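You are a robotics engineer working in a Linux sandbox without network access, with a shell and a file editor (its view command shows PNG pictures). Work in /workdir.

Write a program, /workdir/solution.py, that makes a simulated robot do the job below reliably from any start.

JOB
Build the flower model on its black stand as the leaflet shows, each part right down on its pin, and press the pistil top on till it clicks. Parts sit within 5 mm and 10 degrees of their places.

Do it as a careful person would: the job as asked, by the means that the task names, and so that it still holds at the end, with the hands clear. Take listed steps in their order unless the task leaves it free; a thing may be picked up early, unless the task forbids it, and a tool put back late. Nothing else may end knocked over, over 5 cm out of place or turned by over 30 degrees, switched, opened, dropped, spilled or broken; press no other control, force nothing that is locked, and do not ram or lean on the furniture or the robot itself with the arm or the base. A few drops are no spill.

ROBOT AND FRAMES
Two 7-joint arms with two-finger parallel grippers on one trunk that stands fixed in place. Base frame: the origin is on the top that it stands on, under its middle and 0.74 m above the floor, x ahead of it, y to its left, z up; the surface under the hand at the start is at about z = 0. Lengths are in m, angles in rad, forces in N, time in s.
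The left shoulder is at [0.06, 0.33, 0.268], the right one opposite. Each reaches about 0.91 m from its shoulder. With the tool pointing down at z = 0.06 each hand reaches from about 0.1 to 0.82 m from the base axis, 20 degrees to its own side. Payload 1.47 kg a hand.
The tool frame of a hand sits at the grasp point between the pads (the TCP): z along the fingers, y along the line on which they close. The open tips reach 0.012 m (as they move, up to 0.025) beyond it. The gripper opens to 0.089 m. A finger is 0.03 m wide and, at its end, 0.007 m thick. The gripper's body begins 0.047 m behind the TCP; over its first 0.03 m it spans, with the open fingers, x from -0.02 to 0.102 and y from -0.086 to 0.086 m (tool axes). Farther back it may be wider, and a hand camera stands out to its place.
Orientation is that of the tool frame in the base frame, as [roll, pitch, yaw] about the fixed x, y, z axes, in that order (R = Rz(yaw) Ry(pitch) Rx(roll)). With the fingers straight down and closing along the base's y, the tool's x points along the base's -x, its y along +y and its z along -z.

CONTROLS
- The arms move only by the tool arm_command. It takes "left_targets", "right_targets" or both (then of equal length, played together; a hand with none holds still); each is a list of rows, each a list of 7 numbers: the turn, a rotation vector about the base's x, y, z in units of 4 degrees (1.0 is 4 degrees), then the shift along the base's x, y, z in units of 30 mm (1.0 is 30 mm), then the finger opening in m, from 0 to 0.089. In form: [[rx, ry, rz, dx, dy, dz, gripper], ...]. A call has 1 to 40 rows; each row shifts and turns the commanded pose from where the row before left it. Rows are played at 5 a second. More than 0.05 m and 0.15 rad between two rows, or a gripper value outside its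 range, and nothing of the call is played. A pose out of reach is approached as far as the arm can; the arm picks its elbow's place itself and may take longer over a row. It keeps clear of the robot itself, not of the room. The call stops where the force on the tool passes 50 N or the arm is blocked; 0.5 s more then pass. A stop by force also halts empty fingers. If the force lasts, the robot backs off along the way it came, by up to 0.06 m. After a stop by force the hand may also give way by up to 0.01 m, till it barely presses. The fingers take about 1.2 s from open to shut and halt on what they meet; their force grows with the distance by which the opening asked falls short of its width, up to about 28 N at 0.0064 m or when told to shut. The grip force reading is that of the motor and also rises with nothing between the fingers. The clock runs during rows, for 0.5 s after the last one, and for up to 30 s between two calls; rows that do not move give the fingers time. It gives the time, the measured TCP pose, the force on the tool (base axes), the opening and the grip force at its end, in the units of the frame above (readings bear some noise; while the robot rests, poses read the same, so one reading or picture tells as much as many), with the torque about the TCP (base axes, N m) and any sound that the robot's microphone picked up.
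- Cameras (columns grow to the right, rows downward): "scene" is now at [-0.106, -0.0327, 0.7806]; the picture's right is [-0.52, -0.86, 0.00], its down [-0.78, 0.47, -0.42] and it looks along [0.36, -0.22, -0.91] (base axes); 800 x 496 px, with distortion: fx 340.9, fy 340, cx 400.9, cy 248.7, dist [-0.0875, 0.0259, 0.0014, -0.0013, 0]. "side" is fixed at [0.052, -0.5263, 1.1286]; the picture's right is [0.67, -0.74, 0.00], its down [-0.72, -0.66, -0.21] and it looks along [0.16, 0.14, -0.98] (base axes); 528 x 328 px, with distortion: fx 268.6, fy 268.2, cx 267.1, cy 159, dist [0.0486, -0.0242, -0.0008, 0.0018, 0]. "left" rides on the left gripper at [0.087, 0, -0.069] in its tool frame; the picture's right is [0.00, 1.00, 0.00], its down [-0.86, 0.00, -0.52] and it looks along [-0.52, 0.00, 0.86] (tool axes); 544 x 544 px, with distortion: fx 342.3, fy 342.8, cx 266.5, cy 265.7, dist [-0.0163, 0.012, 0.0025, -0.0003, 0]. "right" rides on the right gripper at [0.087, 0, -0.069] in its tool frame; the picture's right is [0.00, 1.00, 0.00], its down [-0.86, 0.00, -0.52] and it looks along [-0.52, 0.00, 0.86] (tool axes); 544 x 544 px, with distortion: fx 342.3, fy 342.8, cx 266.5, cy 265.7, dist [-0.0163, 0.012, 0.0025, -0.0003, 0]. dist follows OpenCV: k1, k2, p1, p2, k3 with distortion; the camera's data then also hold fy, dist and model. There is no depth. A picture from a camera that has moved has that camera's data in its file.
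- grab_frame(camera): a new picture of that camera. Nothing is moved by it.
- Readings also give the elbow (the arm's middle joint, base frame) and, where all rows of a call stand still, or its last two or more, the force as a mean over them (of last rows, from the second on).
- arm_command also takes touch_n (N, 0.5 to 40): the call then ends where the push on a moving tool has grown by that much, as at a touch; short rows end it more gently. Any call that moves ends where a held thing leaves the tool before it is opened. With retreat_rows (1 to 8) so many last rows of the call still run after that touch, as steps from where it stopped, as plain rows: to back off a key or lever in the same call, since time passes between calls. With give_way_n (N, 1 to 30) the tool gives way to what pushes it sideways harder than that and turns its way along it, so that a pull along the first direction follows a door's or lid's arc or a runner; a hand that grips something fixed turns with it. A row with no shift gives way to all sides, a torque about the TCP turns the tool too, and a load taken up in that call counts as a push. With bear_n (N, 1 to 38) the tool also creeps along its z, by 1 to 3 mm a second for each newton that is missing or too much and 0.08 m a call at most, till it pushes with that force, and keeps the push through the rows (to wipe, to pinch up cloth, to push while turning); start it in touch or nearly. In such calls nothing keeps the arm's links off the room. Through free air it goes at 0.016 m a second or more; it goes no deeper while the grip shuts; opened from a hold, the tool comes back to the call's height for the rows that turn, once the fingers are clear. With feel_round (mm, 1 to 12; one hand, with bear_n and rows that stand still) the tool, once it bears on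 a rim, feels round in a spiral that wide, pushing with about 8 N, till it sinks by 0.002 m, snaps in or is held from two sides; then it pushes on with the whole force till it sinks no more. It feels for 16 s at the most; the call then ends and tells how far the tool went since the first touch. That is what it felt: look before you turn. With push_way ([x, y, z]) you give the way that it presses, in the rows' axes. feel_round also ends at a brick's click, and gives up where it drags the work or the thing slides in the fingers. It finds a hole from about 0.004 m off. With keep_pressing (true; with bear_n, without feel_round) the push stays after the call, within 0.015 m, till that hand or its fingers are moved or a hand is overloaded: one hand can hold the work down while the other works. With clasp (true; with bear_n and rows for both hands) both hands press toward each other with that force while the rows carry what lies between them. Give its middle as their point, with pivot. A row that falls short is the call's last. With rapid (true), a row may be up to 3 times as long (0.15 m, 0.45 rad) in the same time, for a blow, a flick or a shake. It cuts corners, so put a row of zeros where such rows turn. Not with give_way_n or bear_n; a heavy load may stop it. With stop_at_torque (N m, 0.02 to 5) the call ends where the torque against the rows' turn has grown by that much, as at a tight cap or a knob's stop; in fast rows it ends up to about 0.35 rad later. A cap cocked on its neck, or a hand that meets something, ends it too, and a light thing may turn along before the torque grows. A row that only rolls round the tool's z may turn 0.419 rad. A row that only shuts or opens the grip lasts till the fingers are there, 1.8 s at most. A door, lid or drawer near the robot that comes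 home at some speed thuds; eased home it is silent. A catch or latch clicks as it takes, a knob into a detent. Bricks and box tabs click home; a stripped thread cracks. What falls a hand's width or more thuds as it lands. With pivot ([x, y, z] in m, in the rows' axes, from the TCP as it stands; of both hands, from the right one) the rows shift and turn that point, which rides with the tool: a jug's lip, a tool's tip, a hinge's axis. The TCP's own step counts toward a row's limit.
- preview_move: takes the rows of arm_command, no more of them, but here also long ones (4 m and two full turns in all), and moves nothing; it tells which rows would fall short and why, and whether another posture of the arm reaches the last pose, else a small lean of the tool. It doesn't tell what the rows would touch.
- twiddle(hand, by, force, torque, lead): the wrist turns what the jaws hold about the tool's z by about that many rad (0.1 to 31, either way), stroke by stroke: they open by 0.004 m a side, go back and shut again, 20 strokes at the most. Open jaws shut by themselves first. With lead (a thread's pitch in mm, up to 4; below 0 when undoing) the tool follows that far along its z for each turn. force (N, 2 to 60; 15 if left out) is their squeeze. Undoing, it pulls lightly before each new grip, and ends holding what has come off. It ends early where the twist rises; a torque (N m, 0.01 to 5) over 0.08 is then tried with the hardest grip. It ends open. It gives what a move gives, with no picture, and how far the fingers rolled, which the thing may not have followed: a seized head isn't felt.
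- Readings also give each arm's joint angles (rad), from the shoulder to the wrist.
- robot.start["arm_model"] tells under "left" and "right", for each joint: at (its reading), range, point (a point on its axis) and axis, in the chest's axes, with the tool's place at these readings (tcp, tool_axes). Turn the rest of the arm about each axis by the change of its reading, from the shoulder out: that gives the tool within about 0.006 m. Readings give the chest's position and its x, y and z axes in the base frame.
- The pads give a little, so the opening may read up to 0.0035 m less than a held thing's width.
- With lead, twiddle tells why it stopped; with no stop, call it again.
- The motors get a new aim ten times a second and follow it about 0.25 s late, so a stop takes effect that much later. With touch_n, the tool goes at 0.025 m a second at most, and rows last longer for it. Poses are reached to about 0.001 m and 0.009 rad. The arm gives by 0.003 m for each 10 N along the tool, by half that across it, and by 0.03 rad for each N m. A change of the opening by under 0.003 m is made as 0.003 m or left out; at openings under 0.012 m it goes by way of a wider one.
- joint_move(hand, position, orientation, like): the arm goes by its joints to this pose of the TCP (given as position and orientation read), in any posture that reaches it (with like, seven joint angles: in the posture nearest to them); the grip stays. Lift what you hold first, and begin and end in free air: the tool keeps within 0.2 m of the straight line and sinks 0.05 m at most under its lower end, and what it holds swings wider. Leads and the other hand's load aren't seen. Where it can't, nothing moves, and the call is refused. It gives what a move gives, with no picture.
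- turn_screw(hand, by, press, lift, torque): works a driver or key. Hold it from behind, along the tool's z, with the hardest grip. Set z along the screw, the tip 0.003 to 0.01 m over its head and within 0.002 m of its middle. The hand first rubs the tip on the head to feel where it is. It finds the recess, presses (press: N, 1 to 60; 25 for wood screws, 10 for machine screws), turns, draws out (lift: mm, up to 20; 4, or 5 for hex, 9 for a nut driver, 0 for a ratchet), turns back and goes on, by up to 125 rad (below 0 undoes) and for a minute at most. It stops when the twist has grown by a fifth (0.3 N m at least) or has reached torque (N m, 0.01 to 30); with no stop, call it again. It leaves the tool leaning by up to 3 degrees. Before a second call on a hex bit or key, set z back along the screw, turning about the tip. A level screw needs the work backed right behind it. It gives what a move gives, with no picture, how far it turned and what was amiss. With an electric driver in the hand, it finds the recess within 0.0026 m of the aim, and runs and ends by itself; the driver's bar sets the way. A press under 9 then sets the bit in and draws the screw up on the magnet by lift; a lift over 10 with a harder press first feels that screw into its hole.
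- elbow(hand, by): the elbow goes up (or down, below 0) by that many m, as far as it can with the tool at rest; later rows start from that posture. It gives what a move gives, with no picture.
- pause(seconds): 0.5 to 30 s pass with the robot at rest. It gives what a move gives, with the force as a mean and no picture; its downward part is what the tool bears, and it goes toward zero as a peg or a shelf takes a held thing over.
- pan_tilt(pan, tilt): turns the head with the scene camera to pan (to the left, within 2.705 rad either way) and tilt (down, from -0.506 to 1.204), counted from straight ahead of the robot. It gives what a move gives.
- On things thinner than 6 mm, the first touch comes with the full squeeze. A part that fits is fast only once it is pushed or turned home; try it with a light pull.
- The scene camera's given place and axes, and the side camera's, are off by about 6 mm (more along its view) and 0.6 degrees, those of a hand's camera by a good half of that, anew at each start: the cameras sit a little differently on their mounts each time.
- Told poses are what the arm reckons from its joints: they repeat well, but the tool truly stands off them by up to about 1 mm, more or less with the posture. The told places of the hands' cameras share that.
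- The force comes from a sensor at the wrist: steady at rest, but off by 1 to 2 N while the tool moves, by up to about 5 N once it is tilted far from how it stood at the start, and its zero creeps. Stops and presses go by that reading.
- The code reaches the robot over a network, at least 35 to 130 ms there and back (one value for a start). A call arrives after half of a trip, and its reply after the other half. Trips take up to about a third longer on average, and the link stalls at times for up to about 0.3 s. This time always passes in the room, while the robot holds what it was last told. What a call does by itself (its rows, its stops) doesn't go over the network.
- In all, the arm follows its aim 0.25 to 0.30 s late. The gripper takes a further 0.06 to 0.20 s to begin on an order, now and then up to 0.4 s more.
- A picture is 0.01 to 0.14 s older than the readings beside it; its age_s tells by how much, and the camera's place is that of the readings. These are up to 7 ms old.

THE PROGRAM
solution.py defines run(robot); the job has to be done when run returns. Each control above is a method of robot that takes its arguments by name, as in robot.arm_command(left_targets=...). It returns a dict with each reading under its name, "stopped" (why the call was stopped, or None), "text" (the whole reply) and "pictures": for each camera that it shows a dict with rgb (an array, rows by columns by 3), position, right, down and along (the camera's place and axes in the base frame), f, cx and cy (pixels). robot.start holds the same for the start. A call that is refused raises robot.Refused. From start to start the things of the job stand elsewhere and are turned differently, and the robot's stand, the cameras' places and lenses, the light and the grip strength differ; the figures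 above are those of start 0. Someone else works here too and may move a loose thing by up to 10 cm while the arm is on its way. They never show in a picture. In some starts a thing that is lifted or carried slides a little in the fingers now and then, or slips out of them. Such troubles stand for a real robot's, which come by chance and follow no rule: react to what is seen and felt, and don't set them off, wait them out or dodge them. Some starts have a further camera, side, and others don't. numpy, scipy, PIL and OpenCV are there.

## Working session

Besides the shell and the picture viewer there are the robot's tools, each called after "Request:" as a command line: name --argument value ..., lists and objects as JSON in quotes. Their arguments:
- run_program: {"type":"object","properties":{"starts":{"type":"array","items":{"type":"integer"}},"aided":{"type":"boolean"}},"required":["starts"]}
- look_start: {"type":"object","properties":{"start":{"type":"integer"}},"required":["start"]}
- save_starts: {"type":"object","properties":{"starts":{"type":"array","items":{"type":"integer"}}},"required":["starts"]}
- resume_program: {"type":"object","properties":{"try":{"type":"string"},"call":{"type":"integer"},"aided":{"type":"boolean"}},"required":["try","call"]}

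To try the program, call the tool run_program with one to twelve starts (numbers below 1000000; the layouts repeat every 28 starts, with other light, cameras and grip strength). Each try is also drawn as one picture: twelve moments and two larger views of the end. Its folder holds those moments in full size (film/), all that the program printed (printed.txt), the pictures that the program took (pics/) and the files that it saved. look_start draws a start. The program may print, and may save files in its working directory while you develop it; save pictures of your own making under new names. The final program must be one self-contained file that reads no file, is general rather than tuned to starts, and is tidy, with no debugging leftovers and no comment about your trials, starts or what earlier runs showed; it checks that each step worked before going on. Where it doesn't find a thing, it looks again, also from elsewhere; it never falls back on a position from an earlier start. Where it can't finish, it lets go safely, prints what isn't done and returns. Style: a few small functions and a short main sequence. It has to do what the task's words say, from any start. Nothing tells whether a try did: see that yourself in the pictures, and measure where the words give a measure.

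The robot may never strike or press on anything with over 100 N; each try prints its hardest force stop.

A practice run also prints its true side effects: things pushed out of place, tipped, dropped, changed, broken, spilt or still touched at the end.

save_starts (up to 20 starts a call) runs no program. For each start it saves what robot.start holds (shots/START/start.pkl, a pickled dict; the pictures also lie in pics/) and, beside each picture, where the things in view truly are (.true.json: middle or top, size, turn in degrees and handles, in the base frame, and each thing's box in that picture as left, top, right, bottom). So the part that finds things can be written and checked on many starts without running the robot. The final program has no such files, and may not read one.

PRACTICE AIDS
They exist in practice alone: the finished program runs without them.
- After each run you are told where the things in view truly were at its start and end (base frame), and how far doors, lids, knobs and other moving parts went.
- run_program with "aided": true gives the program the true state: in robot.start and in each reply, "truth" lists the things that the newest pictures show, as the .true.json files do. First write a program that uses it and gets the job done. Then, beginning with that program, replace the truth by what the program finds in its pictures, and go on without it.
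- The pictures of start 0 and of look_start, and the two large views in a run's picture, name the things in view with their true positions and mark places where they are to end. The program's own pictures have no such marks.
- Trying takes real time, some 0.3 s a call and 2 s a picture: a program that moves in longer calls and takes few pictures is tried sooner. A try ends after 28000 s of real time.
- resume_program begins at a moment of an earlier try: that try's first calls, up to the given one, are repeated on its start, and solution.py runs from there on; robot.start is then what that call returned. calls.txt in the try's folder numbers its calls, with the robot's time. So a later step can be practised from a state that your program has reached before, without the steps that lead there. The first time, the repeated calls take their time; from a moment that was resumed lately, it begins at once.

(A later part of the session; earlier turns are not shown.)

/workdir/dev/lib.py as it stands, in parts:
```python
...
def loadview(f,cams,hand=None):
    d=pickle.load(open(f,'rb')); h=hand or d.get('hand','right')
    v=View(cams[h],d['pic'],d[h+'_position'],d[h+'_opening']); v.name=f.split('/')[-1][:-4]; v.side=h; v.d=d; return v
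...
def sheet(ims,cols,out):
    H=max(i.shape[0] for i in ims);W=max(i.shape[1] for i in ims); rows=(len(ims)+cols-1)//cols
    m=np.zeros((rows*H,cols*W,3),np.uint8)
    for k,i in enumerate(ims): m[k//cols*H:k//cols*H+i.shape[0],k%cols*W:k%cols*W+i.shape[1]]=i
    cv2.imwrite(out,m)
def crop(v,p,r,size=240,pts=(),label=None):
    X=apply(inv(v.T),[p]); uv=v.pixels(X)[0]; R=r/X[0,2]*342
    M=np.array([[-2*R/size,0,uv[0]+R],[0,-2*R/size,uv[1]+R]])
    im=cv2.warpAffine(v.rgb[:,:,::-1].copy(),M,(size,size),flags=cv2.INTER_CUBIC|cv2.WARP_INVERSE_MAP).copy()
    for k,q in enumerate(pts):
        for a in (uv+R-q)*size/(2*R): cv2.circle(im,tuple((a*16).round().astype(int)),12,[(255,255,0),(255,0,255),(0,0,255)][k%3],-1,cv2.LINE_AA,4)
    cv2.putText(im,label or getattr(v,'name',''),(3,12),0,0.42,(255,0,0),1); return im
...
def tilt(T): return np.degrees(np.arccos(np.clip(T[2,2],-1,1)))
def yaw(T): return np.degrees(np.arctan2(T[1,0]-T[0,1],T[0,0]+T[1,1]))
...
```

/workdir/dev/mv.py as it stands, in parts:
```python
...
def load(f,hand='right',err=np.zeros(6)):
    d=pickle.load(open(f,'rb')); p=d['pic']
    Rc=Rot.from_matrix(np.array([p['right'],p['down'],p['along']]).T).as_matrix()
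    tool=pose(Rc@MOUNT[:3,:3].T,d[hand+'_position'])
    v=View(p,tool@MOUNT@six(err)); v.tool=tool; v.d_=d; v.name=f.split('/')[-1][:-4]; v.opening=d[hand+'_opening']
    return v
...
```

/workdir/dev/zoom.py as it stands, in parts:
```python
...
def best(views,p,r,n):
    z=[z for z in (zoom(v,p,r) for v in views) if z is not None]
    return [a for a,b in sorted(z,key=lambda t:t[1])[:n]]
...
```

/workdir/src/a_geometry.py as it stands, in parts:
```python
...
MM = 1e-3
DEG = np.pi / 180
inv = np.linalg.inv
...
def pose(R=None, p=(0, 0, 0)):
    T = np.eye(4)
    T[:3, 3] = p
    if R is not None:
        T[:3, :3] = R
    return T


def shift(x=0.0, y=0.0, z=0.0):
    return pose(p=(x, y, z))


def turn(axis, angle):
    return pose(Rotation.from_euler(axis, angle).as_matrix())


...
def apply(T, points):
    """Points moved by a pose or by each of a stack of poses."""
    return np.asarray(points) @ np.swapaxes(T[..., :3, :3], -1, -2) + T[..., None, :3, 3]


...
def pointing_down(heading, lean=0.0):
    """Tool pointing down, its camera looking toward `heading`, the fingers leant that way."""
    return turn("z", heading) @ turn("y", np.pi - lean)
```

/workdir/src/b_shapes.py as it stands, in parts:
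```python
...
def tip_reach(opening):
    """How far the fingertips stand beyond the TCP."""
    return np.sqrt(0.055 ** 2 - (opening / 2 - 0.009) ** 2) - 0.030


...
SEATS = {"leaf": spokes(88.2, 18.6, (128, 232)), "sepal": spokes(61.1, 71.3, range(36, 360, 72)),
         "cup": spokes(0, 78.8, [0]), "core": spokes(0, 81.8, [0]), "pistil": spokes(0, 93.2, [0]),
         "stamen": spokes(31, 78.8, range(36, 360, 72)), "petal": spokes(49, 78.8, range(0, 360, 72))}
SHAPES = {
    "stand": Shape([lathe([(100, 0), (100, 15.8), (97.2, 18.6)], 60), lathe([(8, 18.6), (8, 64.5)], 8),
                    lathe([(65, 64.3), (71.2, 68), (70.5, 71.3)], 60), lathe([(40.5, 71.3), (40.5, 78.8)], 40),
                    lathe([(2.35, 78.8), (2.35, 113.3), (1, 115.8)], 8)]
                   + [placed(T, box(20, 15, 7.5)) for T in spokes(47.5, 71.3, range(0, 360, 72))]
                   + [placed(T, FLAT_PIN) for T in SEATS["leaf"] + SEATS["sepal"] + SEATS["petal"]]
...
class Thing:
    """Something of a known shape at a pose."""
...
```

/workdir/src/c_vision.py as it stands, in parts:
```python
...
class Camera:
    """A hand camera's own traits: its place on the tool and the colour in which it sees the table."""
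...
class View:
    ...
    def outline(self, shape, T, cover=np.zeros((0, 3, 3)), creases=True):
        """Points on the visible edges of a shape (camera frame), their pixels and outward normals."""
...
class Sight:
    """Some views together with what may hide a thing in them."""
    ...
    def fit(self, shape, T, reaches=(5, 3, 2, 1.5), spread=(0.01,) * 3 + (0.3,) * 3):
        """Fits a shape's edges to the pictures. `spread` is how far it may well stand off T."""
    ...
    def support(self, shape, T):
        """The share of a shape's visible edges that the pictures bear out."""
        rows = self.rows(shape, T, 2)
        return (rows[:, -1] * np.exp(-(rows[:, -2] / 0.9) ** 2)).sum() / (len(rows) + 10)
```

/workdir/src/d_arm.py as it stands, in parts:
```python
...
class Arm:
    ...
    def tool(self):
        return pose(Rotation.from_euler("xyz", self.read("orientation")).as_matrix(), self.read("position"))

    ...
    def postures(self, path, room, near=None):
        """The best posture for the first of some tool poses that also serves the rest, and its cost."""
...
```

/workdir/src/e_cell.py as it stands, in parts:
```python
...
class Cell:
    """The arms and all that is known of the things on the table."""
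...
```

```bash
cd /workdir && cat src/d_arm.py src/e_cell.py; cat dev/xcommon.py dev/exp4.py dev/pm.py dev/lib.py dev/build.sh
```

```text
# ---------------------------------------------------------------- arms

HAND_BALLS = MM * np.array([
    (0, 0, -240, 50), (0, 0, -185, 45), (0, -18, -135, 44), (0, 18, -135, 44), (4, -28, -80, 38),
    (4, 28, -80, 38), (95, 0, -81, 24), (62, 0, -110, 18), (-40, 0, -105, 26), (0, -62, -58, 28),
    (0, 62, -58, 28), (0, -36, -12, 28), (0, 36, -12, 28), (0, 0, 5, 28)])
WRIST_BALL, HAND_BALL = 11, 15
TRUNK_BALLS = np.array([(0, 0, z, 0.05) for z in np.arange(0.0, 0.7, 0.05)] + [(-0.06, 0, 0.76, 0.13)])
WALL = 0.64


def spin(axis, angles):
    K = np.cross(np.eye(3), axis)
    a = angles[..., None, None]
    return np.eye(3) + np.sin(a) * K + (1 - np.cos(a)) * (K @ K)


def turned(R, v):
    return (R @ v[..., None])[..., 0]


def angle_about(axis, u, v):
    return np.arctan2(np.cross(u, v) @ axis, (u * v).sum(-1) - (u @ axis) * (v @ axis))


def two_angles(first, second, u, v, branch):
    """Turns about two square axes that take u to v; NaN where there are none."""
    a, b = v @ first, u @ second
    with np.errstate(invalid="ignore"):
        c = branch * np.sqrt((u * u).sum(-1) - a * a - b * b)
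    mid = a[..., None] * first + b[..., None] * second + c[..., None] * np.cross(first, second)
    return angle_about(first, mid, v), angle_about(second, u, mid)


class Chain:
    """Kinematics of one arm, with balls that cover its links."""

    def __init__(self, start, hand):
        model, chest = start["arm_model"][hand], np.array(start["chest position"])
        self.at, self.limits = np.array(model["at"]), np.array(model["range"])
        self.points, self.axes = model["point"] + chest, unit(np.array(model["axis"]))
        axes = Rotation.from_matrix(np.transpose(model["tool_axes"])).as_matrix()
        self.tool = pose(axes, model["tcp"] + chest)
        self.shoulder, _, top, elbow, wrist = self.points[:5]
        w, up = self.axes, unit(top - self.shoulder)
        back = w[4] * np.sign(w[4] @ (elbow - wrist))
        balls = [(0, self.shoulder + side * 0.05 * w[1], 0.058) for side in (-1, 1)]
        balls += [(1, self.shoulder + 0.1 * up + side * 0.04 * w[1], 0.052) for side in (-1, 1)]
        balls += [(1, self.shoulder + 0.18 * up, 0.058), (2, self.shoulder + 0.25 * up, 0.055)]
        balls += [(2, elbow + side * 0.045 * w[3], 0.056) for side in (-1, 1)]
        balls += [(3, (wrist + 0.2 * back + elbow) / 2, 0.07), (3, wrist + 0.18 * back, 0.055)]
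        balls += [(4, wrist + 0.09 * back, 0.06)]
        balls += [(4, wrist + side * 0.035 * w[5], 0.05) for side in (-1, 1)]
        balls += [(6, apply(self.tool, [ball[:3]])[0], ball[3]) for ball in HAND_BALLS]
        self.links, self.centres, self.radii = (np.array(column) for column in zip(*balls))

    def frames(self, q):
        """How far each link has moved from the model's posture, for a stack of postures."""
        frames = np.zeros(q.shape + (4, 4))
        for i in range(7):
            R = spin(self.axes[i], q[..., i] - self.at[i])
            step = frames[..., i, :, :]
            step[..., :3, :3], step[..., :3, 3], step[..., 3, 3] = R, self.points[i] - R @ self.points[i], 1
            if i:
                frames[..., i, :, :] = frames[..., i - 1, :, :] @ step
        return frames

    def forward(self, q):
        """Tool poses and ball centres for a stack of postures."""
        frames = self.frames(q)
        links = frames[..., self.links, :3, :]
        return frames[..., 6, :, :] @ self.tool, turned(links[..., :3], self.centres) + links[..., 3]

    def inverse(self, T, samples=48):
        """Postures for a stack of tool poses, by last joint and branch; NaN where none is."""
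        w, (shoulder, _, _, elbow, wrist, _, flange) = self.axes, self.points
        d7 = np.linspace(*self.limits[6] * 0.94, samples)[:, None, None] - self.at[6]
        G = (T @ inv(self.tool))[:, None, None, None]
        R = G[..., :3, :3] @ spin(w[6], -d7)
        centre = G[..., :3, :3] @ flange + G[..., :3, 3] + R @ (wrist - flange)
        reach, fore, upper = shoulder - centre, wrist - elbow, shoulder - elbow
        bend = angle_about(w[3], fore, upper)
        with np.errstate(invalid="ignore"):
            inner = np.arccos((fore @ fore + upper @ upper - norm(reach) ** 2)
                              / (2 * norm(fore) * norm(upper)))
        d4 = bend - np.sign(bend) * inner
        d5, d6 = two_angles(w[4], w[5], turned(np.swapaxes(R, -1, -2), reach),
                            spin(w[3], -d4) @ upper - fore, np.array([[1], [-1]]))
        R = R @ spin(w[5], -d6) @ spin(w[4], -d5) @ spin(w[3], -d4)
        d1, d2 = two_angles(w[0], w[1], w[2], R @ w[2], np.array([1, -1]))
        d3 = angle_about(w[2], w[1], spin(w[1], -d2) @ spin(w[0], -d1) @ R @ w[1])
        q = np.stack(np.broadcast_arrays(d1, d2, d3, d4, d5, d6, d7), -1) + self.at
        middle = self.limits.mean(1)
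        q = (q - middle + np.pi) % (2 * np.pi) - np.pi + middle
        return q.reshape(len(T), -1, 7)

    def slack(self, q):
        """How far a posture is from its nearest joint limit or from a stretched elbow."""
        ends = np.minimum(q - self.limits[:, 0], self.limits[:, 1] - q).min(-1)
        return np.minimum(ends, q[..., 3] - 0.55)


class Arm:
    """One arm: its readings, its commanded pose and its safe ways through the room."""

    def __init__(self, robot, hand, readings):
        self.robot, self.hand, self.readings = robot, hand, readings
        self.chain = Chain(robot.start, hand)
        self.column = np.array([(*self.chain.shoulder[:2], z, 0.054) for z in (0.02, 0.08, 0.14, 0.2)])
        self.aim, self.asked, self.camera = self.tool, WIDE, Camera()
        self.other, self.load = None, np.zeros((0, 3))

    def read(self, name):
        return np.array(self.readings[f"{self.hand}_{name}"])

    @property
    def posture(self):
        return self.read("joint angles")

    @property
    def tool(self):
        return pose(Rotation.from_euler("xyz", self.read("orientation")).as_matrix(), self.read("position"))

    def call(self, control, **arguments):
        try:
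            reply = getattr(self.robot, control)(**arguments)
        except self.robot.Refused as refusal:
            raise Trouble(f"the {self.hand} arm refused a move: {refusal}") from None
        self.readings.update(reply)
        return reply

    def move(self, T, opening=None, stride=0.03, **options):
        """Goes straight to a tool pose. Tells whether it got there without a stop."""
        self.asked = self.asked if opening is None else float(np.clip(opening, 0, WIDE))
        way = T[:3, 3] - self.aim[:3, 3]
        swing = Rotation.from_matrix(T[:3, :3] @ self.aim[:3, :3].T).as_rotvec()
        count = int(np.clip(np.ceil(max(norm(way) / stride, norm(swing) / 0.12)), 1, 40))
        row = [*(swing / count / (4 * DEG)).tolist(), *(way / count / 0.03).tolist(), self.asked]
        stopped = self.call("arm_command", **{f"{self.hand}_targets": [row] * count}, **options)["stopped"]
        if stopped:
            share = np.clip((self.tool - self.aim)[:3, 3] @ way / (way @ way + 1e-12), 0, 1)
            T = pose(Rotation.from_rotvec(share * swing).as_matrix() @ self.aim[:3, :3],
                     self.aim[:3, 3] + share * way)
        astray = norm((self.tool - T)[:3, 3]) > 0.006
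        self.aim = self.tool if astray else T
        return not (stopped or astray)

    def grip(self, opening):
        self.move(self.aim, opening)
        return float(self.read("opening"))

    def picture(self):
        picture = self.robot.grab_frame(camera=self.hand)["pictures"][self.hand]
        return View(self.camera, picture, self.read("position"), float(self.read("opening")))

    def balls(self):
        """Centres and radii of the whole arm as it stands."""
        return np.vstack([np.c_[self.chain.forward(self.posture)[1], self.chain.radii], self.column])

    def clearance(self, q, room, with_hand=True):
        """The least gap of each posture to the room, the other arm and the robot itself."""
        tool, centres = self.chain.forward(q)
        radii = self.chain.radii
        if with_hand and len(self.load):
            centres = np.concatenate([centres, apply(tool, self.load)], -2)
            radii = np.r_[radii, np.full(len(self.load), 0.012)]

        def gaps(mine, balls):
            apart = norm(centres[:, mine, None] - balls[..., None, :, :3])
            return (apart - radii[mine, None] - balls[..., None, :, 3]).min((1, 2))

        outer = slice(4, None if with_hand else HAND_BALL)
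        free = np.minimum(room.query(centres[:, outer], distance_upper_bound=0.15)[0],
                          np.minimum(centres[:, outer, 2], WALL - centres[:, outer, 0])) - radii[outer]
        upper = np.concatenate([centres[:, :6], np.broadcast_to(radii[:6, None], (len(q), 6, 1))], -1)
        return np.min([free.min(1), gaps(outer, np.vstack([TRUNK_BALLS, self.other.balls()])),
                       gaps(slice(WRIST_BALL, outer.stop), self.column) + 0.015,
                       gaps(slice(WRIST_BALL, None), upper) + 0.025], axis=0)

    def postures(self, path, room, near=None):
        """The best posture for the first of some tool poses that also serves the rest, and its cost."""
        q = self.chain.inverse(np.array(path))
        slack = self.chain.slack(q).min(0)
        fit = (slack > 0.08) & (np.abs(np.diff(q, axis=0)).max((0, 2), initial=0) < 1.5)
        if not fit.any():
            return None, np.inf
        q, slack = q[:, fit], slack[fit]
        gap = np.min([self.clearance(each, room, with_hand=not i) for i, each in enumerate(q)], axis=0)
        elbow = self.chain.forward(q[0])[1][:, 6:8].mean(1) - self.chain.shoulder
        travel = np.abs(q[0] - (self.posture if near is None else near)) @ [1, 1, 0.6, 1, 0.8, 0.6, 0.3]
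        cost = (0.12 * travel + 3 * np.maximum(0.35 - slack, 0) + 30 * np.maximum(0.035 - gap, 0)
                + 5 * np.maximum(0.24 - elbow[:, 2], 0) + 0.15 * np.abs(q[0, :, 2])
                + np.where(gap > 0.008, 0, np.inf))
        best = cost.argmin()
        return (q[0, best], cost[best]) if np.isfinite(cost[best]) else (None, np.inf)

    def route(self, goal, room):
        """Postures between which straight joint moves lead clear from here to the goal."""
        ends = np.array([self.posture, goal])
        margin = min(0.03, self.clearance(ends, room).min() - 0.003)

        def free(a, b):
            steps = np.linspace(a, b, 2 + int(np.abs(b - a).max() / 0.06))
            return self.clearance(steps, room).min() > margin

        random, trees = np.random.default_rng(0), [[[ends[0]]], [[ends[1]]]]
        way = list(ends) if free(*ends) else None
        for _ in range(600):
            if way:
                break
            via = ends[0] + random.random() * (ends[1] - ends[0]) + random.normal(0, 0.5, 7) * random.random()
            if self.chain.slack(via) < 0.1 or self.clearance(via[None], room)[0] < 0.03:
                continue
            nearest = [min(tree, key=lambda branch: norm(branch[-1] - via)) for tree in trees]
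            linked = [free(branch[-1], via) for branch in nearest]
            if all(linked):
                way = nearest[0] + [via] + nearest[1][::-1]
            for tree, branch, link in zip(trees, nearest, linked):
                tree += [branch + [via]] * int(link)
        if not way:
            raise Trouble(f"no free way for the {self.hand} arm")
        short = [0]
        while short[-1] < len(way) - 1:
            short.append(next((i for i in range(len(way) - 1, short[-1] + 1, -1)
                               if free(way[short[-1]], way[i])), short[-1] + 1))
        return [way[i] for i in short]

    def swing(self, start, goal):
        """A straight joint move, in pieces short enough to keep the tool near a line."""
        places = self.chain.forward(np.linspace(start, goal, 15))[0][:, :3, 3]
        off_line = norm(places - np.linspace(places[0], places[-1], 15)).max()
        if off_line > 0.12 or places[:, 2].min() < min(places[0, 2], places[-1, 2]) - 0.025:
            self.swing(start, (start + goal) / 2)
            self.swing((start + goal) / 2, goal)
            return
        T = self.chain.forward(goal)[0]
        self.call("joint_move", hand=self.hand, position=T[:3, 3].tolist(), like=goal.tolist(),
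                  orientation=Rotation.from_matrix(T[:3, :3]).as_euler("xyz").tolist())
        self.aim = T if norm((self.tool - T)[:3, 3]) < 0.006 else self.tool
        if self.aim is not T:
            raise Trouble(f"the {self.hand} arm was stopped on its way")

    def travel(self, goal, room):
        way = self.route(goal, room)
        for start, end in zip(way, way[1:]):
            self.swing(start, end)


# ---------------------------------------------------------------- the work place

def aimed(eye, target, heading):
    """The tool pose whose camera looks from eye to target, with the fingers on the side of `heading`."""
    along, side = unit(np.subtract(target, eye)), np.array([np.cos(heading), np.sin(heading), 0])
    down = unit(side - (side @ along) * along)
    return pose(np.c_[np.cross(down, along), down, along], eye) @ inv(MOUNT)


class Cell:
    """The arms and all that is known of the things on the table."""

    def __init__(self, robot):
        readings = dict(robot.start)
        self.arms = left, right = [Arm(robot, hand, readings) for hand in ("left", "right")]
        left.other, right.other = right, left
        self.things, self.stand = [], None
        self.fixtures = [Thing("trunk", pose())] + [Thing("column", shift(*arm.chain.shoulder[:2])) for arm in self.arms]

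    def others(self, *left_out):
        return [thing for thing in self.things + self.fixtures if thing not in left_out]

    def room(self, *left_out):
        """The points that the arms keep off; a cautious guess as long as nothing is known."""
        if not self.things:
            return cKDTree(np.vstack([grid(np.arange(x, 0.7, 0.03), np.arange(y, 1, 0.03), [z])
                                      for x, y, z in ((0.2, -1, 0.12), (0.46, -0.7, 0.2), (0.5, -0.7, 0.29))]))
        points = np.vstack([thing.points for thing in self.others(*left_out, *self.fixtures[1:])])
        return cKDTree(points[np.unique((points // 0.008) @ (1, 1e3, 1e6), return_index=True)[1]])

    def go(self, arm, poses, room=None):
        """Brings the tool to the best reachable of some poses."""
        room = room or self.room()
        goal, _ = min((arm.postures([T], room) for T in poses), key=lambda found: found[1])
        if goal is None:
            raise Trouble(f"the {arm.hand} arm doesn't reach there")
        arm.travel(goal, room)

    def park(self, arm):
        place = np.array([0.12, 0.7 * np.sign(arm.chain.shoulder[1]), 0.38])
        if norm(arm.tool[:3, 3] - place) > 0.02:
            self.go(arm, [pose(p=place) @ pointing_down(heading) for heading in np.arange(8) * np.pi / 4])

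    def survey(self):
        """Pictures of the whole table from above."""
        views = []
        for arm, ys in zip(self.arms[::-1], ((-0.81, -0.62, -0.43, -0.24), (-0.05, 0.14, 0.33, 0.52))):
            self.park(arm.other)
            for i, y in enumerate(ys):
                near = 0.25 if abs(y - arm.chain.shoulder[1]) < 0.11 else 0.16
                for x in (near, 0.41)[::1 if i % 2 else -1]:
                    self.go(arm, [aimed((x, y, 0.41), (x, y, 0), heading) for heading in np.arange(12) * np.pi / 6])
                    views.append(arm.picture())
        return views

    def look(self, arm, target, count, distance=0.21, subject=()):
        """Pictures of a spot from several sides."""
        room, views = self.room(), []
        ways = np.array([apply(turn("z", around * DEG) @ turn("y", off * DEG), [(0, 0, 1)])[0]
                         for off in (12, 38) for around in range(0, 360, 90 if off < 20 else 45)])
        screens = cKDTree(np.vstack([thing.points for thing in self.others(*subject)]))
        rays = target + ways[:, None] * np.arange(0.03, distance, 0.006)[:, None]
        penalty = 0.8 * (screens.query(rays, distance_upper_bound=0.008)[0] < 1).any(1)
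        for extra in (0, 0.06, 0.12):
            choices = [(k, aimed(target + (distance + extra) * way, target, heading))
                       for k, way in enumerate(ways) for heading in np.arange(6) * np.pi / 3]
            while len(views) < count:
                choices.sort(key=lambda choice: penalty[choice[0]] + 0.3 * norm(untwist(inv(arm.tool) @ choice[1])[3:]))
                found = ((k, *arm.postures([T], room)) for k, T in choices if penalty[k] < 5)
                found = list(islice((each for each in found if each[1] is not None), 12))
                if not found:
                    break
                k, goal, _ = min(found, key=lambda each: each[2] + penalty[each[0]])
                arm.travel(goal, room)
                views.append(arm.picture())
                penalty += 9 * ramp(ways @ ways[k], np.cos(50 * DEG), np.cos(20 * DEG)) ** 2
        return views


import pickle, time
np.set_printoptions(suppress=True, precision=1, linewidth=170)
VERBOSE = 0
COUNT = [0]
_picture = Arm.picture
def _saved(self, name=None):
    v = _picture(self); COUNT[0] += 1
    pic = dict(rgb=v.rgb, dist=v.dist, f=v.focal[0], fy=v.focal[1], cx=v.middle[0], cy=v.middle[1])
    pic.update(zip(('right', 'down', 'along'), (v.tool @ MOUNT)[:3, :3].T))
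    d = {k: x for k, x in self.readings.items() if k not in ('pictures', 'arm_model', 'text', 'truth')}
    d.update(pic=pic, hand=self.hand, mount=self.camera.mount, wood=self.camera.wood)
    pickle.dump(d, open(f'v{COUNT[0]:03d}{name or ""}.pkl', 'wb')); return v
Arm.picture = _saved
def cached(robot, s):
    c = Cell(robot)
    for h, (m, w) in pickle.load(open(f'/workdir/my/cal{s}.pkl', 'rb')).items():
        a = c.arms[h == 'right']; a.camera.mount, a.camera.wood = m, w
    c.things = [Thing(*x) for f in ('furn', 'parts') for x in pickle.load(open(f'/workdir/my/{f}{s}.pkl', 'rb'))]
    c.stand = c.things[0]
    return c
def which(robot):
    for s in range(14):
        d = pickle.load(open(f'/workdir/shots/{s}/start.pkl', 'rb'))
        if np.allclose(d['pictures']['scene']['position'], robot.start['pictures']['scene']['position'], atol=2e-4): return s
def fmt(T): e = untwist(T); return f'{e[:3] / MM} {e[3:] / DEG}'
def tiltof(T): return np.degrees(np.arccos(np.clip(T[2, 2], -1, 1)))
def grasp(x, z, phi, flip, width):
    """tool in part frame; tip centre at x,z (mm); camera on -x side unless flip"""
    return shift(x * MM, 0, z * MM) @ turn('y', np.pi - phi * DEG) @ turn('z', np.pi * flip) @ shift(z=-tip_reach(width * MM))
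def relook(c, arm, th, n=3):
    views = c.look(arm, th.centre, n, subject=[th])
    new = find_part(th.kind, views, apply(th.T, [th.shape.samples[~pale_samples(th.kind)].mean(0)])[0], c.others(th), [th.T])
    print(th.kind, 'worth', round(new.worth, 2), 'moved', (new.centre - th.centre) / MM, 'tilt', round(tiltof(new.T), 1), 'low', round(new.points[:, 2].min() / MM, 1))
    th.T = new.T
def approach(c, arm, T, opening, back=0.07):
    q, cost = arm.postures([T @ shift(z=-back), T], c.room())
    if q is None: raise Trouble('no posture')
    arm.travel(q, c.room()); arm.move(T @ shift(z=-back), opening); arm.move(T @ shift(z=-0.02))
    return arm.move(T, touch_n=6)
def state(arm): return f"open {arm.read('opening') / MM:.1f} grip {float(arm.read('grip_force')):.0f} F {arm.read('ft_force')} stop {arm.readings.get('stopped')}"
def run(robot):
    s = which(robot); c = cached(robot, s); L, R = c.arms
    todo = [min((t for t in c.things if t.kind == k), key=lambda t: tiltof(t.T) + t.T[0, 3]) for k in ('sepal', 'leaf', 'petal')]
    for th in todo:
        arm = L if th.centre[1] > 0 else R
        c.park(arm.other); t = time.time()
        relook(c, arm, th); print('clock', arm.readings['clock'], round(time.time() - t, 1))
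        for x in (-7.5, -3.5, 0, 4):
            T = th.T @ grasp(x, 5, 0, 0, 12.5)
            if x == -7.5: ok = approach(c, arm, T, 0.04)
            else: ok = arm.move(T, touch_n=6)
            arm.grip(0.0); print(th.kind, x, ok, state(arm)); arm.picture(f'_{th.kind}{x}')
            arm.grip(0.04)
        arm.move(shift(z=0.12) @ arm.aim); arm.grip(WIDE)
import sys,pickle,cv2,numpy as np
out,cols,sc=sys.argv[1],int(sys.argv[2]),float(sys.argv[3]); ims=[]
for f in sys.argv[4:]:
    im=cv2.resize(pickle.load(open(f,'rb'))['pic']['rgb'][::-1,::-1,::-1],None,fx=sc,fy=sc,interpolation=cv2.INTER_AREA).copy()
    cv2.putText(im,f.split('/')[-1][:-4],(3,12),0,0.45,(255,0,0),1); ims.append(im)
while len(ims)%cols: ims.append(ims[0]*0)
cv2.imwrite(out,np.vstack([np.hstack(ims[i:i+cols]) for i in range(0,len(ims),cols)]))
"""loads src/*.py into this module + helpers for offline work"""
import glob,pickle,json,time,sys,os
for _f in sorted(glob.glob('/workdir/src/[a-z]_*.py')): exec(compile(open(_f).read(),_f,'exec'))
np.set_printoptions(suppress=True,precision=2,linewidth=160)
def loadview(f,cams,hand=None):
    d=pickle.load(open(f,'rb')); h=hand or d.get('hand','right')
    v=View(cams[h],d['pic'],d[h+'_position'],d[h+'_opening']); v.name=f.split('/')[-1][:-4]; v.side=h; v.d=d; return v
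def survey(s):
    d=glob.glob(f'/workdir/runs/01[01]_start{s}')[0]; cams={'left':Camera(),'right':Camera()}
    c=f'/workdir/my/cal{s}.pkl'
    if os.path.exists(c):
        for h,(m,w) in pickle.load(open(c,'rb')).items(): cams[h].mount,cams[h].wood=m,w
    views=[loadview(f,cams) for f in sorted(glob.glob(d+'/survey_*.pkl'))]
    if not os.path.exists(c):
        for h in cams: cams[h].calibrate([v for v in views if v.side==h])
        pickle.dump({h:(k.mount,k.wood) for h,k in cams.items()},open(c,'wb'))
    return views,cams
def mosaic(views,z=0.01,res=0.001,xr=(-0.05,0.68),yr=(-1.0,0.7),nearest=False):
    xs=np.arange(xr[1],xr[0],-res); ys=np.arange(yr[1],yr[0],-res); P=grid(xs,ys,[z]); st=[];ds=[]
    for v in views:
        uv=v.project(P); ok=sample(v.free,uv)>0
        c=sample(v.rgb,uv).astype(np.float32); c[~ok]=np.nan; st.append(c.astype(np.float16)); ds.append(np.where(ok,norm(P[:,:2]-v.T[:2,3]),9))
    if nearest: m=np.array(st)[np.argmin(ds,0),np.arange(len(P))]
    else:
        import warnings; warnings.simplefilter('ignore'); m=np.nanmean(np.array(st,np.float32),0)
    return np.nan_to_num(m).reshape(len(xs),len(ys),3).astype(np.uint8)[...,::-1].copy()
def sheet(ims,cols,out):
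    H=max(i.shape[0] for i in ims);W=max(i.shape[1] for i in ims); rows=(len(ims)+cols-1)//cols
    m=np.zeros((rows*H,cols*W,3),np.uint8)
    for k,i in enumerate(ims): m[k//cols*H:k//cols*H+i.shape[0],k%cols*W:k%cols*W+i.shape[1]]=i
    cv2.imwrite(out,m)
def crop(v,p,r,size=240,pts=(),label=None):
    X=apply(inv(v.T),[p]); uv=v.pixels(X)[0]; R=r/X[0,2]*342
    M=np.array([[-2*R/size,0,uv[0]+R],[0,-2*R/size,uv[1]+R]])
    im=cv2.warpAffine(v.rgb[:,:,::-1].copy(),M,(size,size),flags=cv2.INTER_CUBIC|cv2.WARP_INVERSE_MAP).copy()
    for k,q in enumerate(pts):
        for a in (uv+R-q)*size/(2*R): cv2.circle(im,tuple((a*16).round().astype(int)),12,[(255,255,0),(255,0,255),(0,0,255)][k%3],-1,cv2.LINE_AA,4)
    cv2.putText(im,label or getattr(v,'name',''),(3,12),0,0.42,(255,0,0),1); return im
def truth(s):
    return json.load(open(f'/workdir/shots/{s}/pics/000_scene.true.json'))
def show(thing,views,others=(),n=3,size=200,label=None,r=None):
    s=Sight(best_views(views,thing.centre,n),others)
    return [crop(v,thing.centre,r or thing.shape.radius*1.15+0.005,size,[v.outline(thing.shape,thing.T,c)[1]],label) for v,c in zip(s.views,s.covers)]
def tilt(T): return np.degrees(np.arccos(np.clip(T[2,2],-1,1)))
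def yaw(T): return np.degrees(np.arctan2(T[1,0]-T[0,1],T[0,0]+T[1,1]))
VERBOSE=0
#!/bin/bash
cd /workdir; cat src/[a-z]_*.py "$@" > solution.py
```

```bash
cd /workdir && ls runs/012_start12 && cat runs/012_start12/printed.txt && python dev/pm.py my/m.png 4 0.7 runs/012_start12/v*_*.pkl
```

```text
calls.txt
film
film.png
pics
printed.txt
solution.py
v001.pkl
v002.pkl
v003.pkl
v004_sepal-7.5.pkl
v005_sepal-3.5.pkl
v006_sepal0.pkl
v007_sepal4.pkl
v008.pkl
v009.pkl
v010.pkl
v011_leaf-7.5.pkl
v012_leaf-3.5.pkl
v013_leaf0.pkl
v014_leaf4.pkl
v015.pkl
v016.pkl
v017.pkl
v018_petal-7.5.pkl
v019_petal-3.5.pkl
v020_petal0.pkl
v021_petal4.pkl
sepal worth 0.7 moved [ 0.8  0.1 -0.3] tilt 0.9 low 10.0
clock 11.7 11.3
sepal -7.5 True open 12.5 grip 26 F [-0.3 -0.1  0.1] stop None
sepal -3.5 True open 14.5 grip 26 F [-2.9  0.1  1.1] stop None
sepal 0 True open 16.8 grip 26 F [-3.7  0.1  1.1] stop None
sepal 4 True open 21.3 grip 26 F [-0.2  0.8 -0.1] stop None
leaf worth 0.7 moved [0.4 0.3 0.3] tilt 1.6 low 10.1
clock 54.0 13.0
leaf -7.5 True open 12.5 grip 26 F [-0.1  0.3  0. ] stop None
leaf -3.5 True open 12.5 grip 25 F [-2.8  1.4  0.9] stop None
leaf 0 True open 12.5 grip 25 F [-3.8  0.4  0.9] stop None
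leaf 4 True open 12.5 grip 26 F [-2.5  0.   0.3] stop None
petal worth 0.17 moved [11.2  0.8 -7.9] tilt 14.2 low 10.1
clock 87.8 10.7
petal -7.5 True open 12.7 grip 26 F [-1.9  2.5  0.1] stop None
petal -3.5 True open 12.7 grip 26 F [-3.9  1.6  1.7] stop None
petal 0 True open 12.5 grip 26 F [-3.1  1.   1.6] stop None
petal 4 True open 12.5 grip 26 F [-3.6  0.7  1.7] stop None
```

View /workdir/my/m.png

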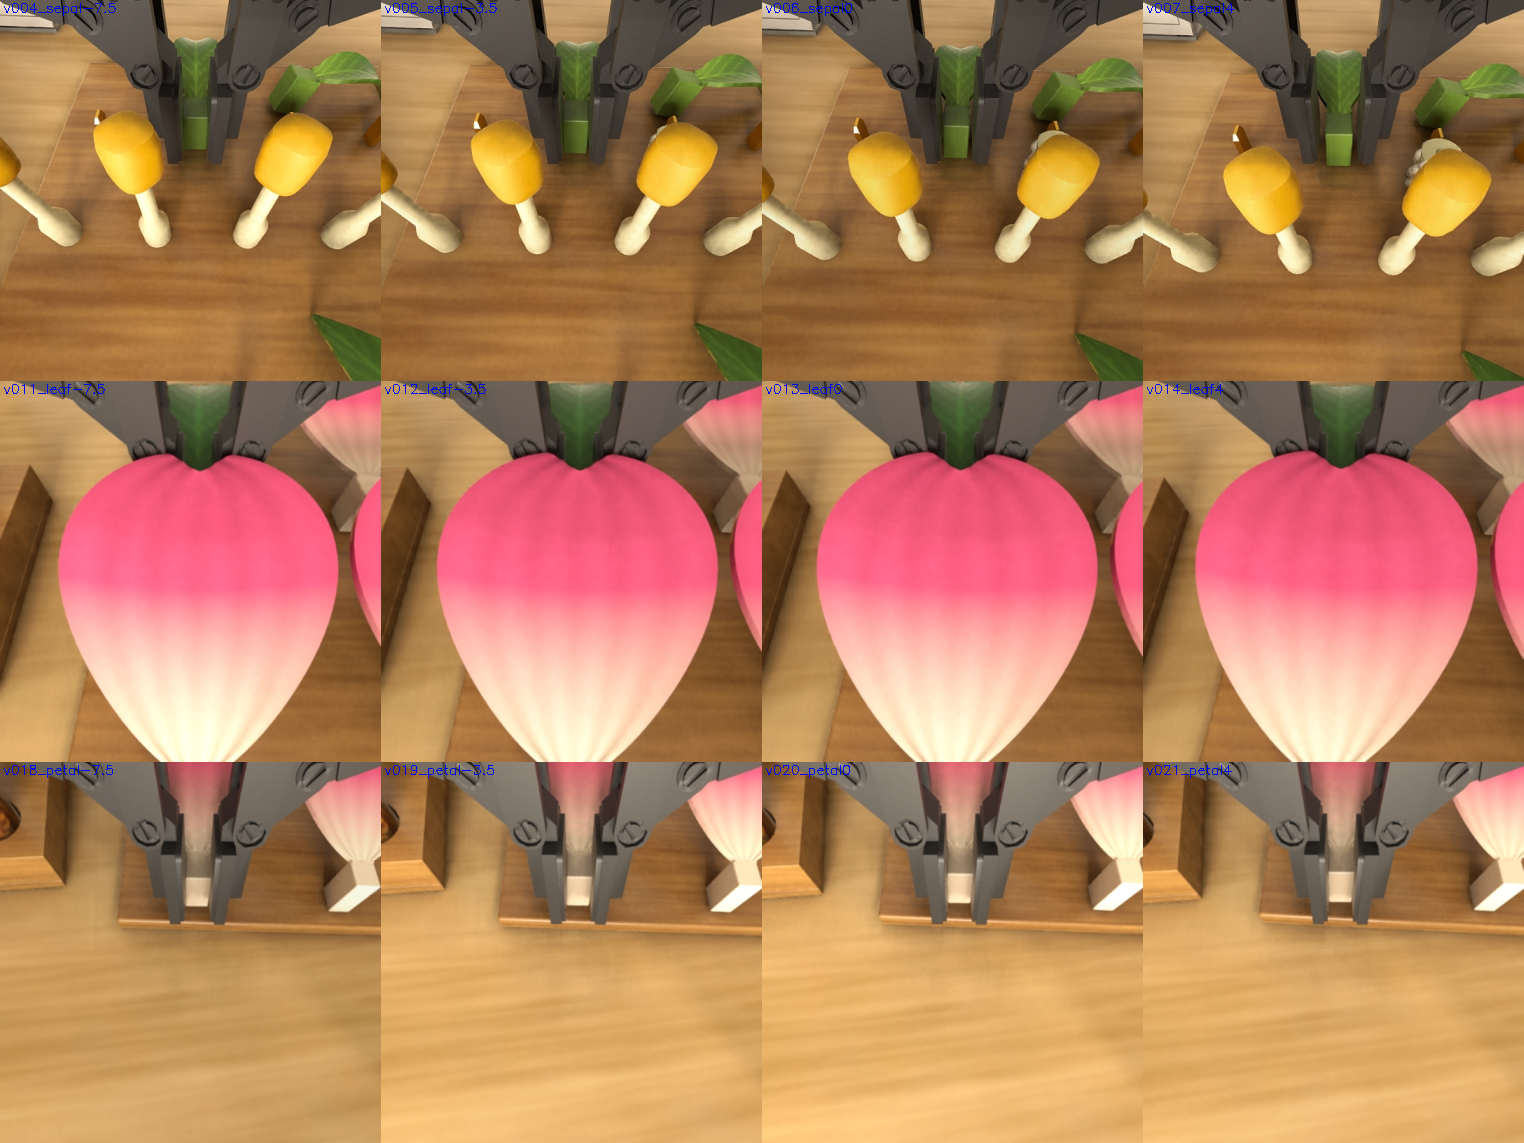

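```bash
cd /workdir
cat > dev/t10.py <<'E'
from lib import *
import lib
cams={'left':Camera(),'right':Camera()}
for h,(m,w) in pickle.load(open('/workdir/my/cal12.pkl','rb')).items(): cams[h].mount,cams[h].wood=m,w
ims=[]
for f in sorted(glob.glob('/workdir/runs/012_start12/v*_*.pkl')):
    v=loadview(f,cams); kind='sepal' if 'sepal' in f else 'petal' if 'petal' in f else 'leaf'
    if kind=='leaf': continue
    w=v.d[v.side+'_opening']; best=None; s=Sight([v])
    for x in (-9,-7,-5,-3,-1,1,3):
        G=shift(x*MM,0,5*MM)@turn('y',np.pi)@shift(z=-tip_reach(0.0125))
        T=s.fit(SHAPES[kind],v.tool@inv(G),(4,2,1.5),(0.003,0.001,0.0003,0.01,0.02,0.01)); sup=s.support(SHAPES[kind],T)
        if best is None or sup>best[0]: best=(sup,T)
    G=inv(best[1])@v.tool@shift(z=tip_reach(w))
    print(v.name,round(best[0],2),G[:3,3]/MM,round(tilt(best[1]),1))
    ims.append(crop(v,apply(best[1],[(0,0,0.02)])[0],0.035,300,[v.outline(SHAPES[kind],best[1],s.covers[0])[1]]))
sheet(ims,4,'/workdir/my/m.png')
for s in range(14):
    f=pickle.load(open(f'/workdir/my/furn{s}.pkl','rb')); print(s,[(k,(T[:2,3]).round(3).tolist(),round(yaw(T))) for k,T in f])
E
cd dev && python t10.py
```

```text
v004_sepal-7.5 0.58 [-7.75  0.13  5.06] 0.7
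v005_sepal-3.5 0.6 [-5.1  -0.23  4.78] 0.7
v006_sepal0 0.63 [-1.64 -0.37  4.8 ] 1.3
v007_sepal4 0.73 [3.57 0.38 4.79] 0.7
v018_petal-7.5 0.37 [-6.21  0.73  5.39] 13.9
v019_petal-3.5 0.34 [-6.94  0.62  5.27] 13.8
v020_petal0 0.32 [-8.21 -0.01  4.76] 14.0
v021_petal4 0.29 [-9.66  0.05  5.01] 13.8
0 [('stand', [0.369, -0.257], 172), ('left board', [0.344, 0.009], 4), ('right board', [0.355, -0.537], 2), ('leaflet', [0.509, -0.286], 1), ('spices', [0.3, 0.306], 0)]
1 [('stand', [0.317, -0.123], -1), ('left board', [0.336, 0.124], 0), ('right board', [0.336, -0.446], 0), ('leaflet', [0.509, -0.161], 0), ('spices', [0.3, 0.406], 0)]
2 [('stand', [0.314, -0.26], 0), ('left board', [0.363, 0.006], -1), ('right board', [0.315, -0.557], -2), ('leaflet', [0.507, -0.255], -2), ('spices', [0.3, 0.302], 0)]
3 [('stand', [0.325, -0.436], -99), ('left board', [0.337, -0.175], 0), ('right board', [0.337, -0.745], 0), ('leaflet', [0.488, -0.449], 1), ('spices', [0.3, 0.106], 0)]
4 [('stand', [0.343, -0.042], -17), ('left board', [0.34, 0.268], -5), ('right board', [0.333, -0.345], 0), ('leaflet', [0.506, -0.045], 0), ('spices', [0.3, 0.506], 0)]
5 [('stand', [0.301, -0.089], 2), ('left board', [0.319, 0.222], 1), ('right board', [0.326, -0.345], -4), ('leaflet', [0.521, -0.072], 0), ('spices', [0.3, 0.502], 0)]
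6 [('stand', [0.309, -0.392], 5), ('left board', [0.27, -0.13], 5), ('right board', [0.288, -0.695], 0), ('leaflet', [0.468, -0.396], 1), ('spices', [0.248, 0.154], 0)]
7 [('stand', [0.333, -0.254], -75), ('left board', [0.363, 0.027], -2), ('right board', [0.336, -0.546], 0), ('leaflet', [0.514, -0.262], 2), ('spices', [0.3, 0.302], 0)]
8 [('stand', [0.22, -0.107], -95), ('left board', [0.264, 0.165], 3), ('right board', [0.285, -0.396], 0), ('leaflet', [0.438, -0.057], 4), ('spices', [0.248, 0.454], 0)]
9 [('stand', [0.347, -0.192], 95), ('left board', [0.31, 0.118], 5), ('right board', [0.335, -0.445], 0), ('leaflet', [0.494, -0.065], -3), ('spices', [0.3, 0.402], 0)]
10 [('stand', [0.246, 0.013], -4), ('left board', [0.361, 0.298], -7), ('right board', [0.297, -0.27], 9), ('leaflet', [0.517, -0.008], 0), ('spices', [0.3, 0.554], 0)]
11 [('stand', [0.337, -0.225], 179), ('left board', [0.247, 0.034], 6), ('right board', [0.338, -0.544], 0), ('leaflet', [0.492, -0.231], -1), ('spices', [0.3, 0.306], 0)]
12 [('stand', [0.317, 0.05], -88), ('left board', [0.305, 0.399], -5), ('right board', [0.344, -0.214], 1), ('leaflet', [0.514, 0.169], 0), ('spices', [0.3, 0.654], 0)]
13 [('stand', [0.315, 0.04], 0), ('left board', [0.32, 0.333], -10), ('right board', [0.281, -0.215], -6), ('leaflet', [0.498, 0.043], 1), ('spices', [0.3, 0.606], 0)]
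```

```bash
cd /workdir && cat > dev/fake.py <<'E'
from lib import *
class Fake:
    class Refused(Exception): pass
    def __init__(s,n): s.start=pickle.load(open(f'/workdir/shots/{n}/start.pkl','rb'))
def cell(s,parts=True):
    c=Cell(Fake(s))
    for h,(m,w) in pickle.load(open(f'/workdir/my/cal{s}.pkl','rb')).items():
        a=c.arms[h=='right']; a.camera.mount,a.camera.wood=m,w
    c.things=[Thing(*x) for f in ('furn','parts')[:1+parts] for x in pickle.load(open(f'/workdir/my/{f}{s}.pkl','rb'))]
    c.stand=c.things[0]
    room=c.room()
    for arm in c.arms[::-1]+c.arms:
        place=np.array([0.12,0.7*np.sign(arm.chain.shoulder[1]),0.38])
        q,_=min((arm.postures([pose(p=place)@pointing_down(h)],room) for h in np.arange(8)*np.pi/4),key=lambda f:f[1])
        if q is not None: arm.readings[arm.hand+'_joint angles']=q
    return c
E
cat > dev/t11.py <<'E'
from fake import *
for s in range(14):
    c=cell(s,False); room=c.room(); out=[]
    for kind in ('leaf','petal'):
        for seat in SEATS[kind]:
            r=''
            for arm in c.arms:
                for flip in (0,1):
                    m=-1
                    for phi in (0,10,20,30,40,50):
                        T=c.stand.T@seat@shift(-0.007,0,0.015)@turn('y',np.pi+phi*DEG)@turn('z',np.pi*flip)@shift(z=-0.025)
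                        if arm.postures([shift(z=0.07)@T@shift(z=-0.02),T],room)[0] is None: break
                        m=phi//10
                    r+='-' if m<0 else str(m)
            out.append(r)
    print(s,c.stand.T[:2,3],out,flush=True)
E
cd dev && time python t11.py
```

```text
0 [ 0.37 -0.26] ['--55', '4444', '3344', '0055', '--55', '4444', '5555']
1 [ 0.32 -0.12] ['5555', '2233', '4455', '5555', '5555', '2244', '2255']
2 [ 0.31 -0.26] ['5555', '0055', '1155', '5555', '5555', '1034', '-055']
3 [ 0.33 -0.44] ['--43', '--22', '--55', '--55', '--55', '--55', '--55']
4 [ 0.34 -0.04] ['5555', '4455', '4444', '5555', '5555', '4455', '4455']
5 [ 0.3  -0.09] ['5555', '2233', '5555', '5555', '4444', '3344', '3355']
6 [ 0.31 -0.39] ['0055', '--55', '--44', '--55', '--33', '--55', '--55']
7 [ 0.33 -0.25] ['5555', '5555', '0055', '0044', '5555', '5555', '1144']
8 [ 0.22 -0.11] ['5555', '1010', '2355', '5555', '5555', '5555', '2235']
9 [ 0.35 -0.19] ['1133', '0044', '5555', '5555', '2255', '1155', '4444']
10 [0.25 0.01] ['4422', '3355', '5555', '5555', '5544', '3255', '5555']
11 [ 0.34 -0.22] ['0055', '5555', '2244', '0155', '0055', '5555', '5555']
12 [0.32 0.05] ['5533', '4433', '5555', '5555', '5533', '5544', '4444']
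13 [0.31 0.04] ['4433', '5555', '5555', '5544', '5544', '5555', '5555']
real	0m32.641s
user	0m32.116s
sys	0m0.110s
```

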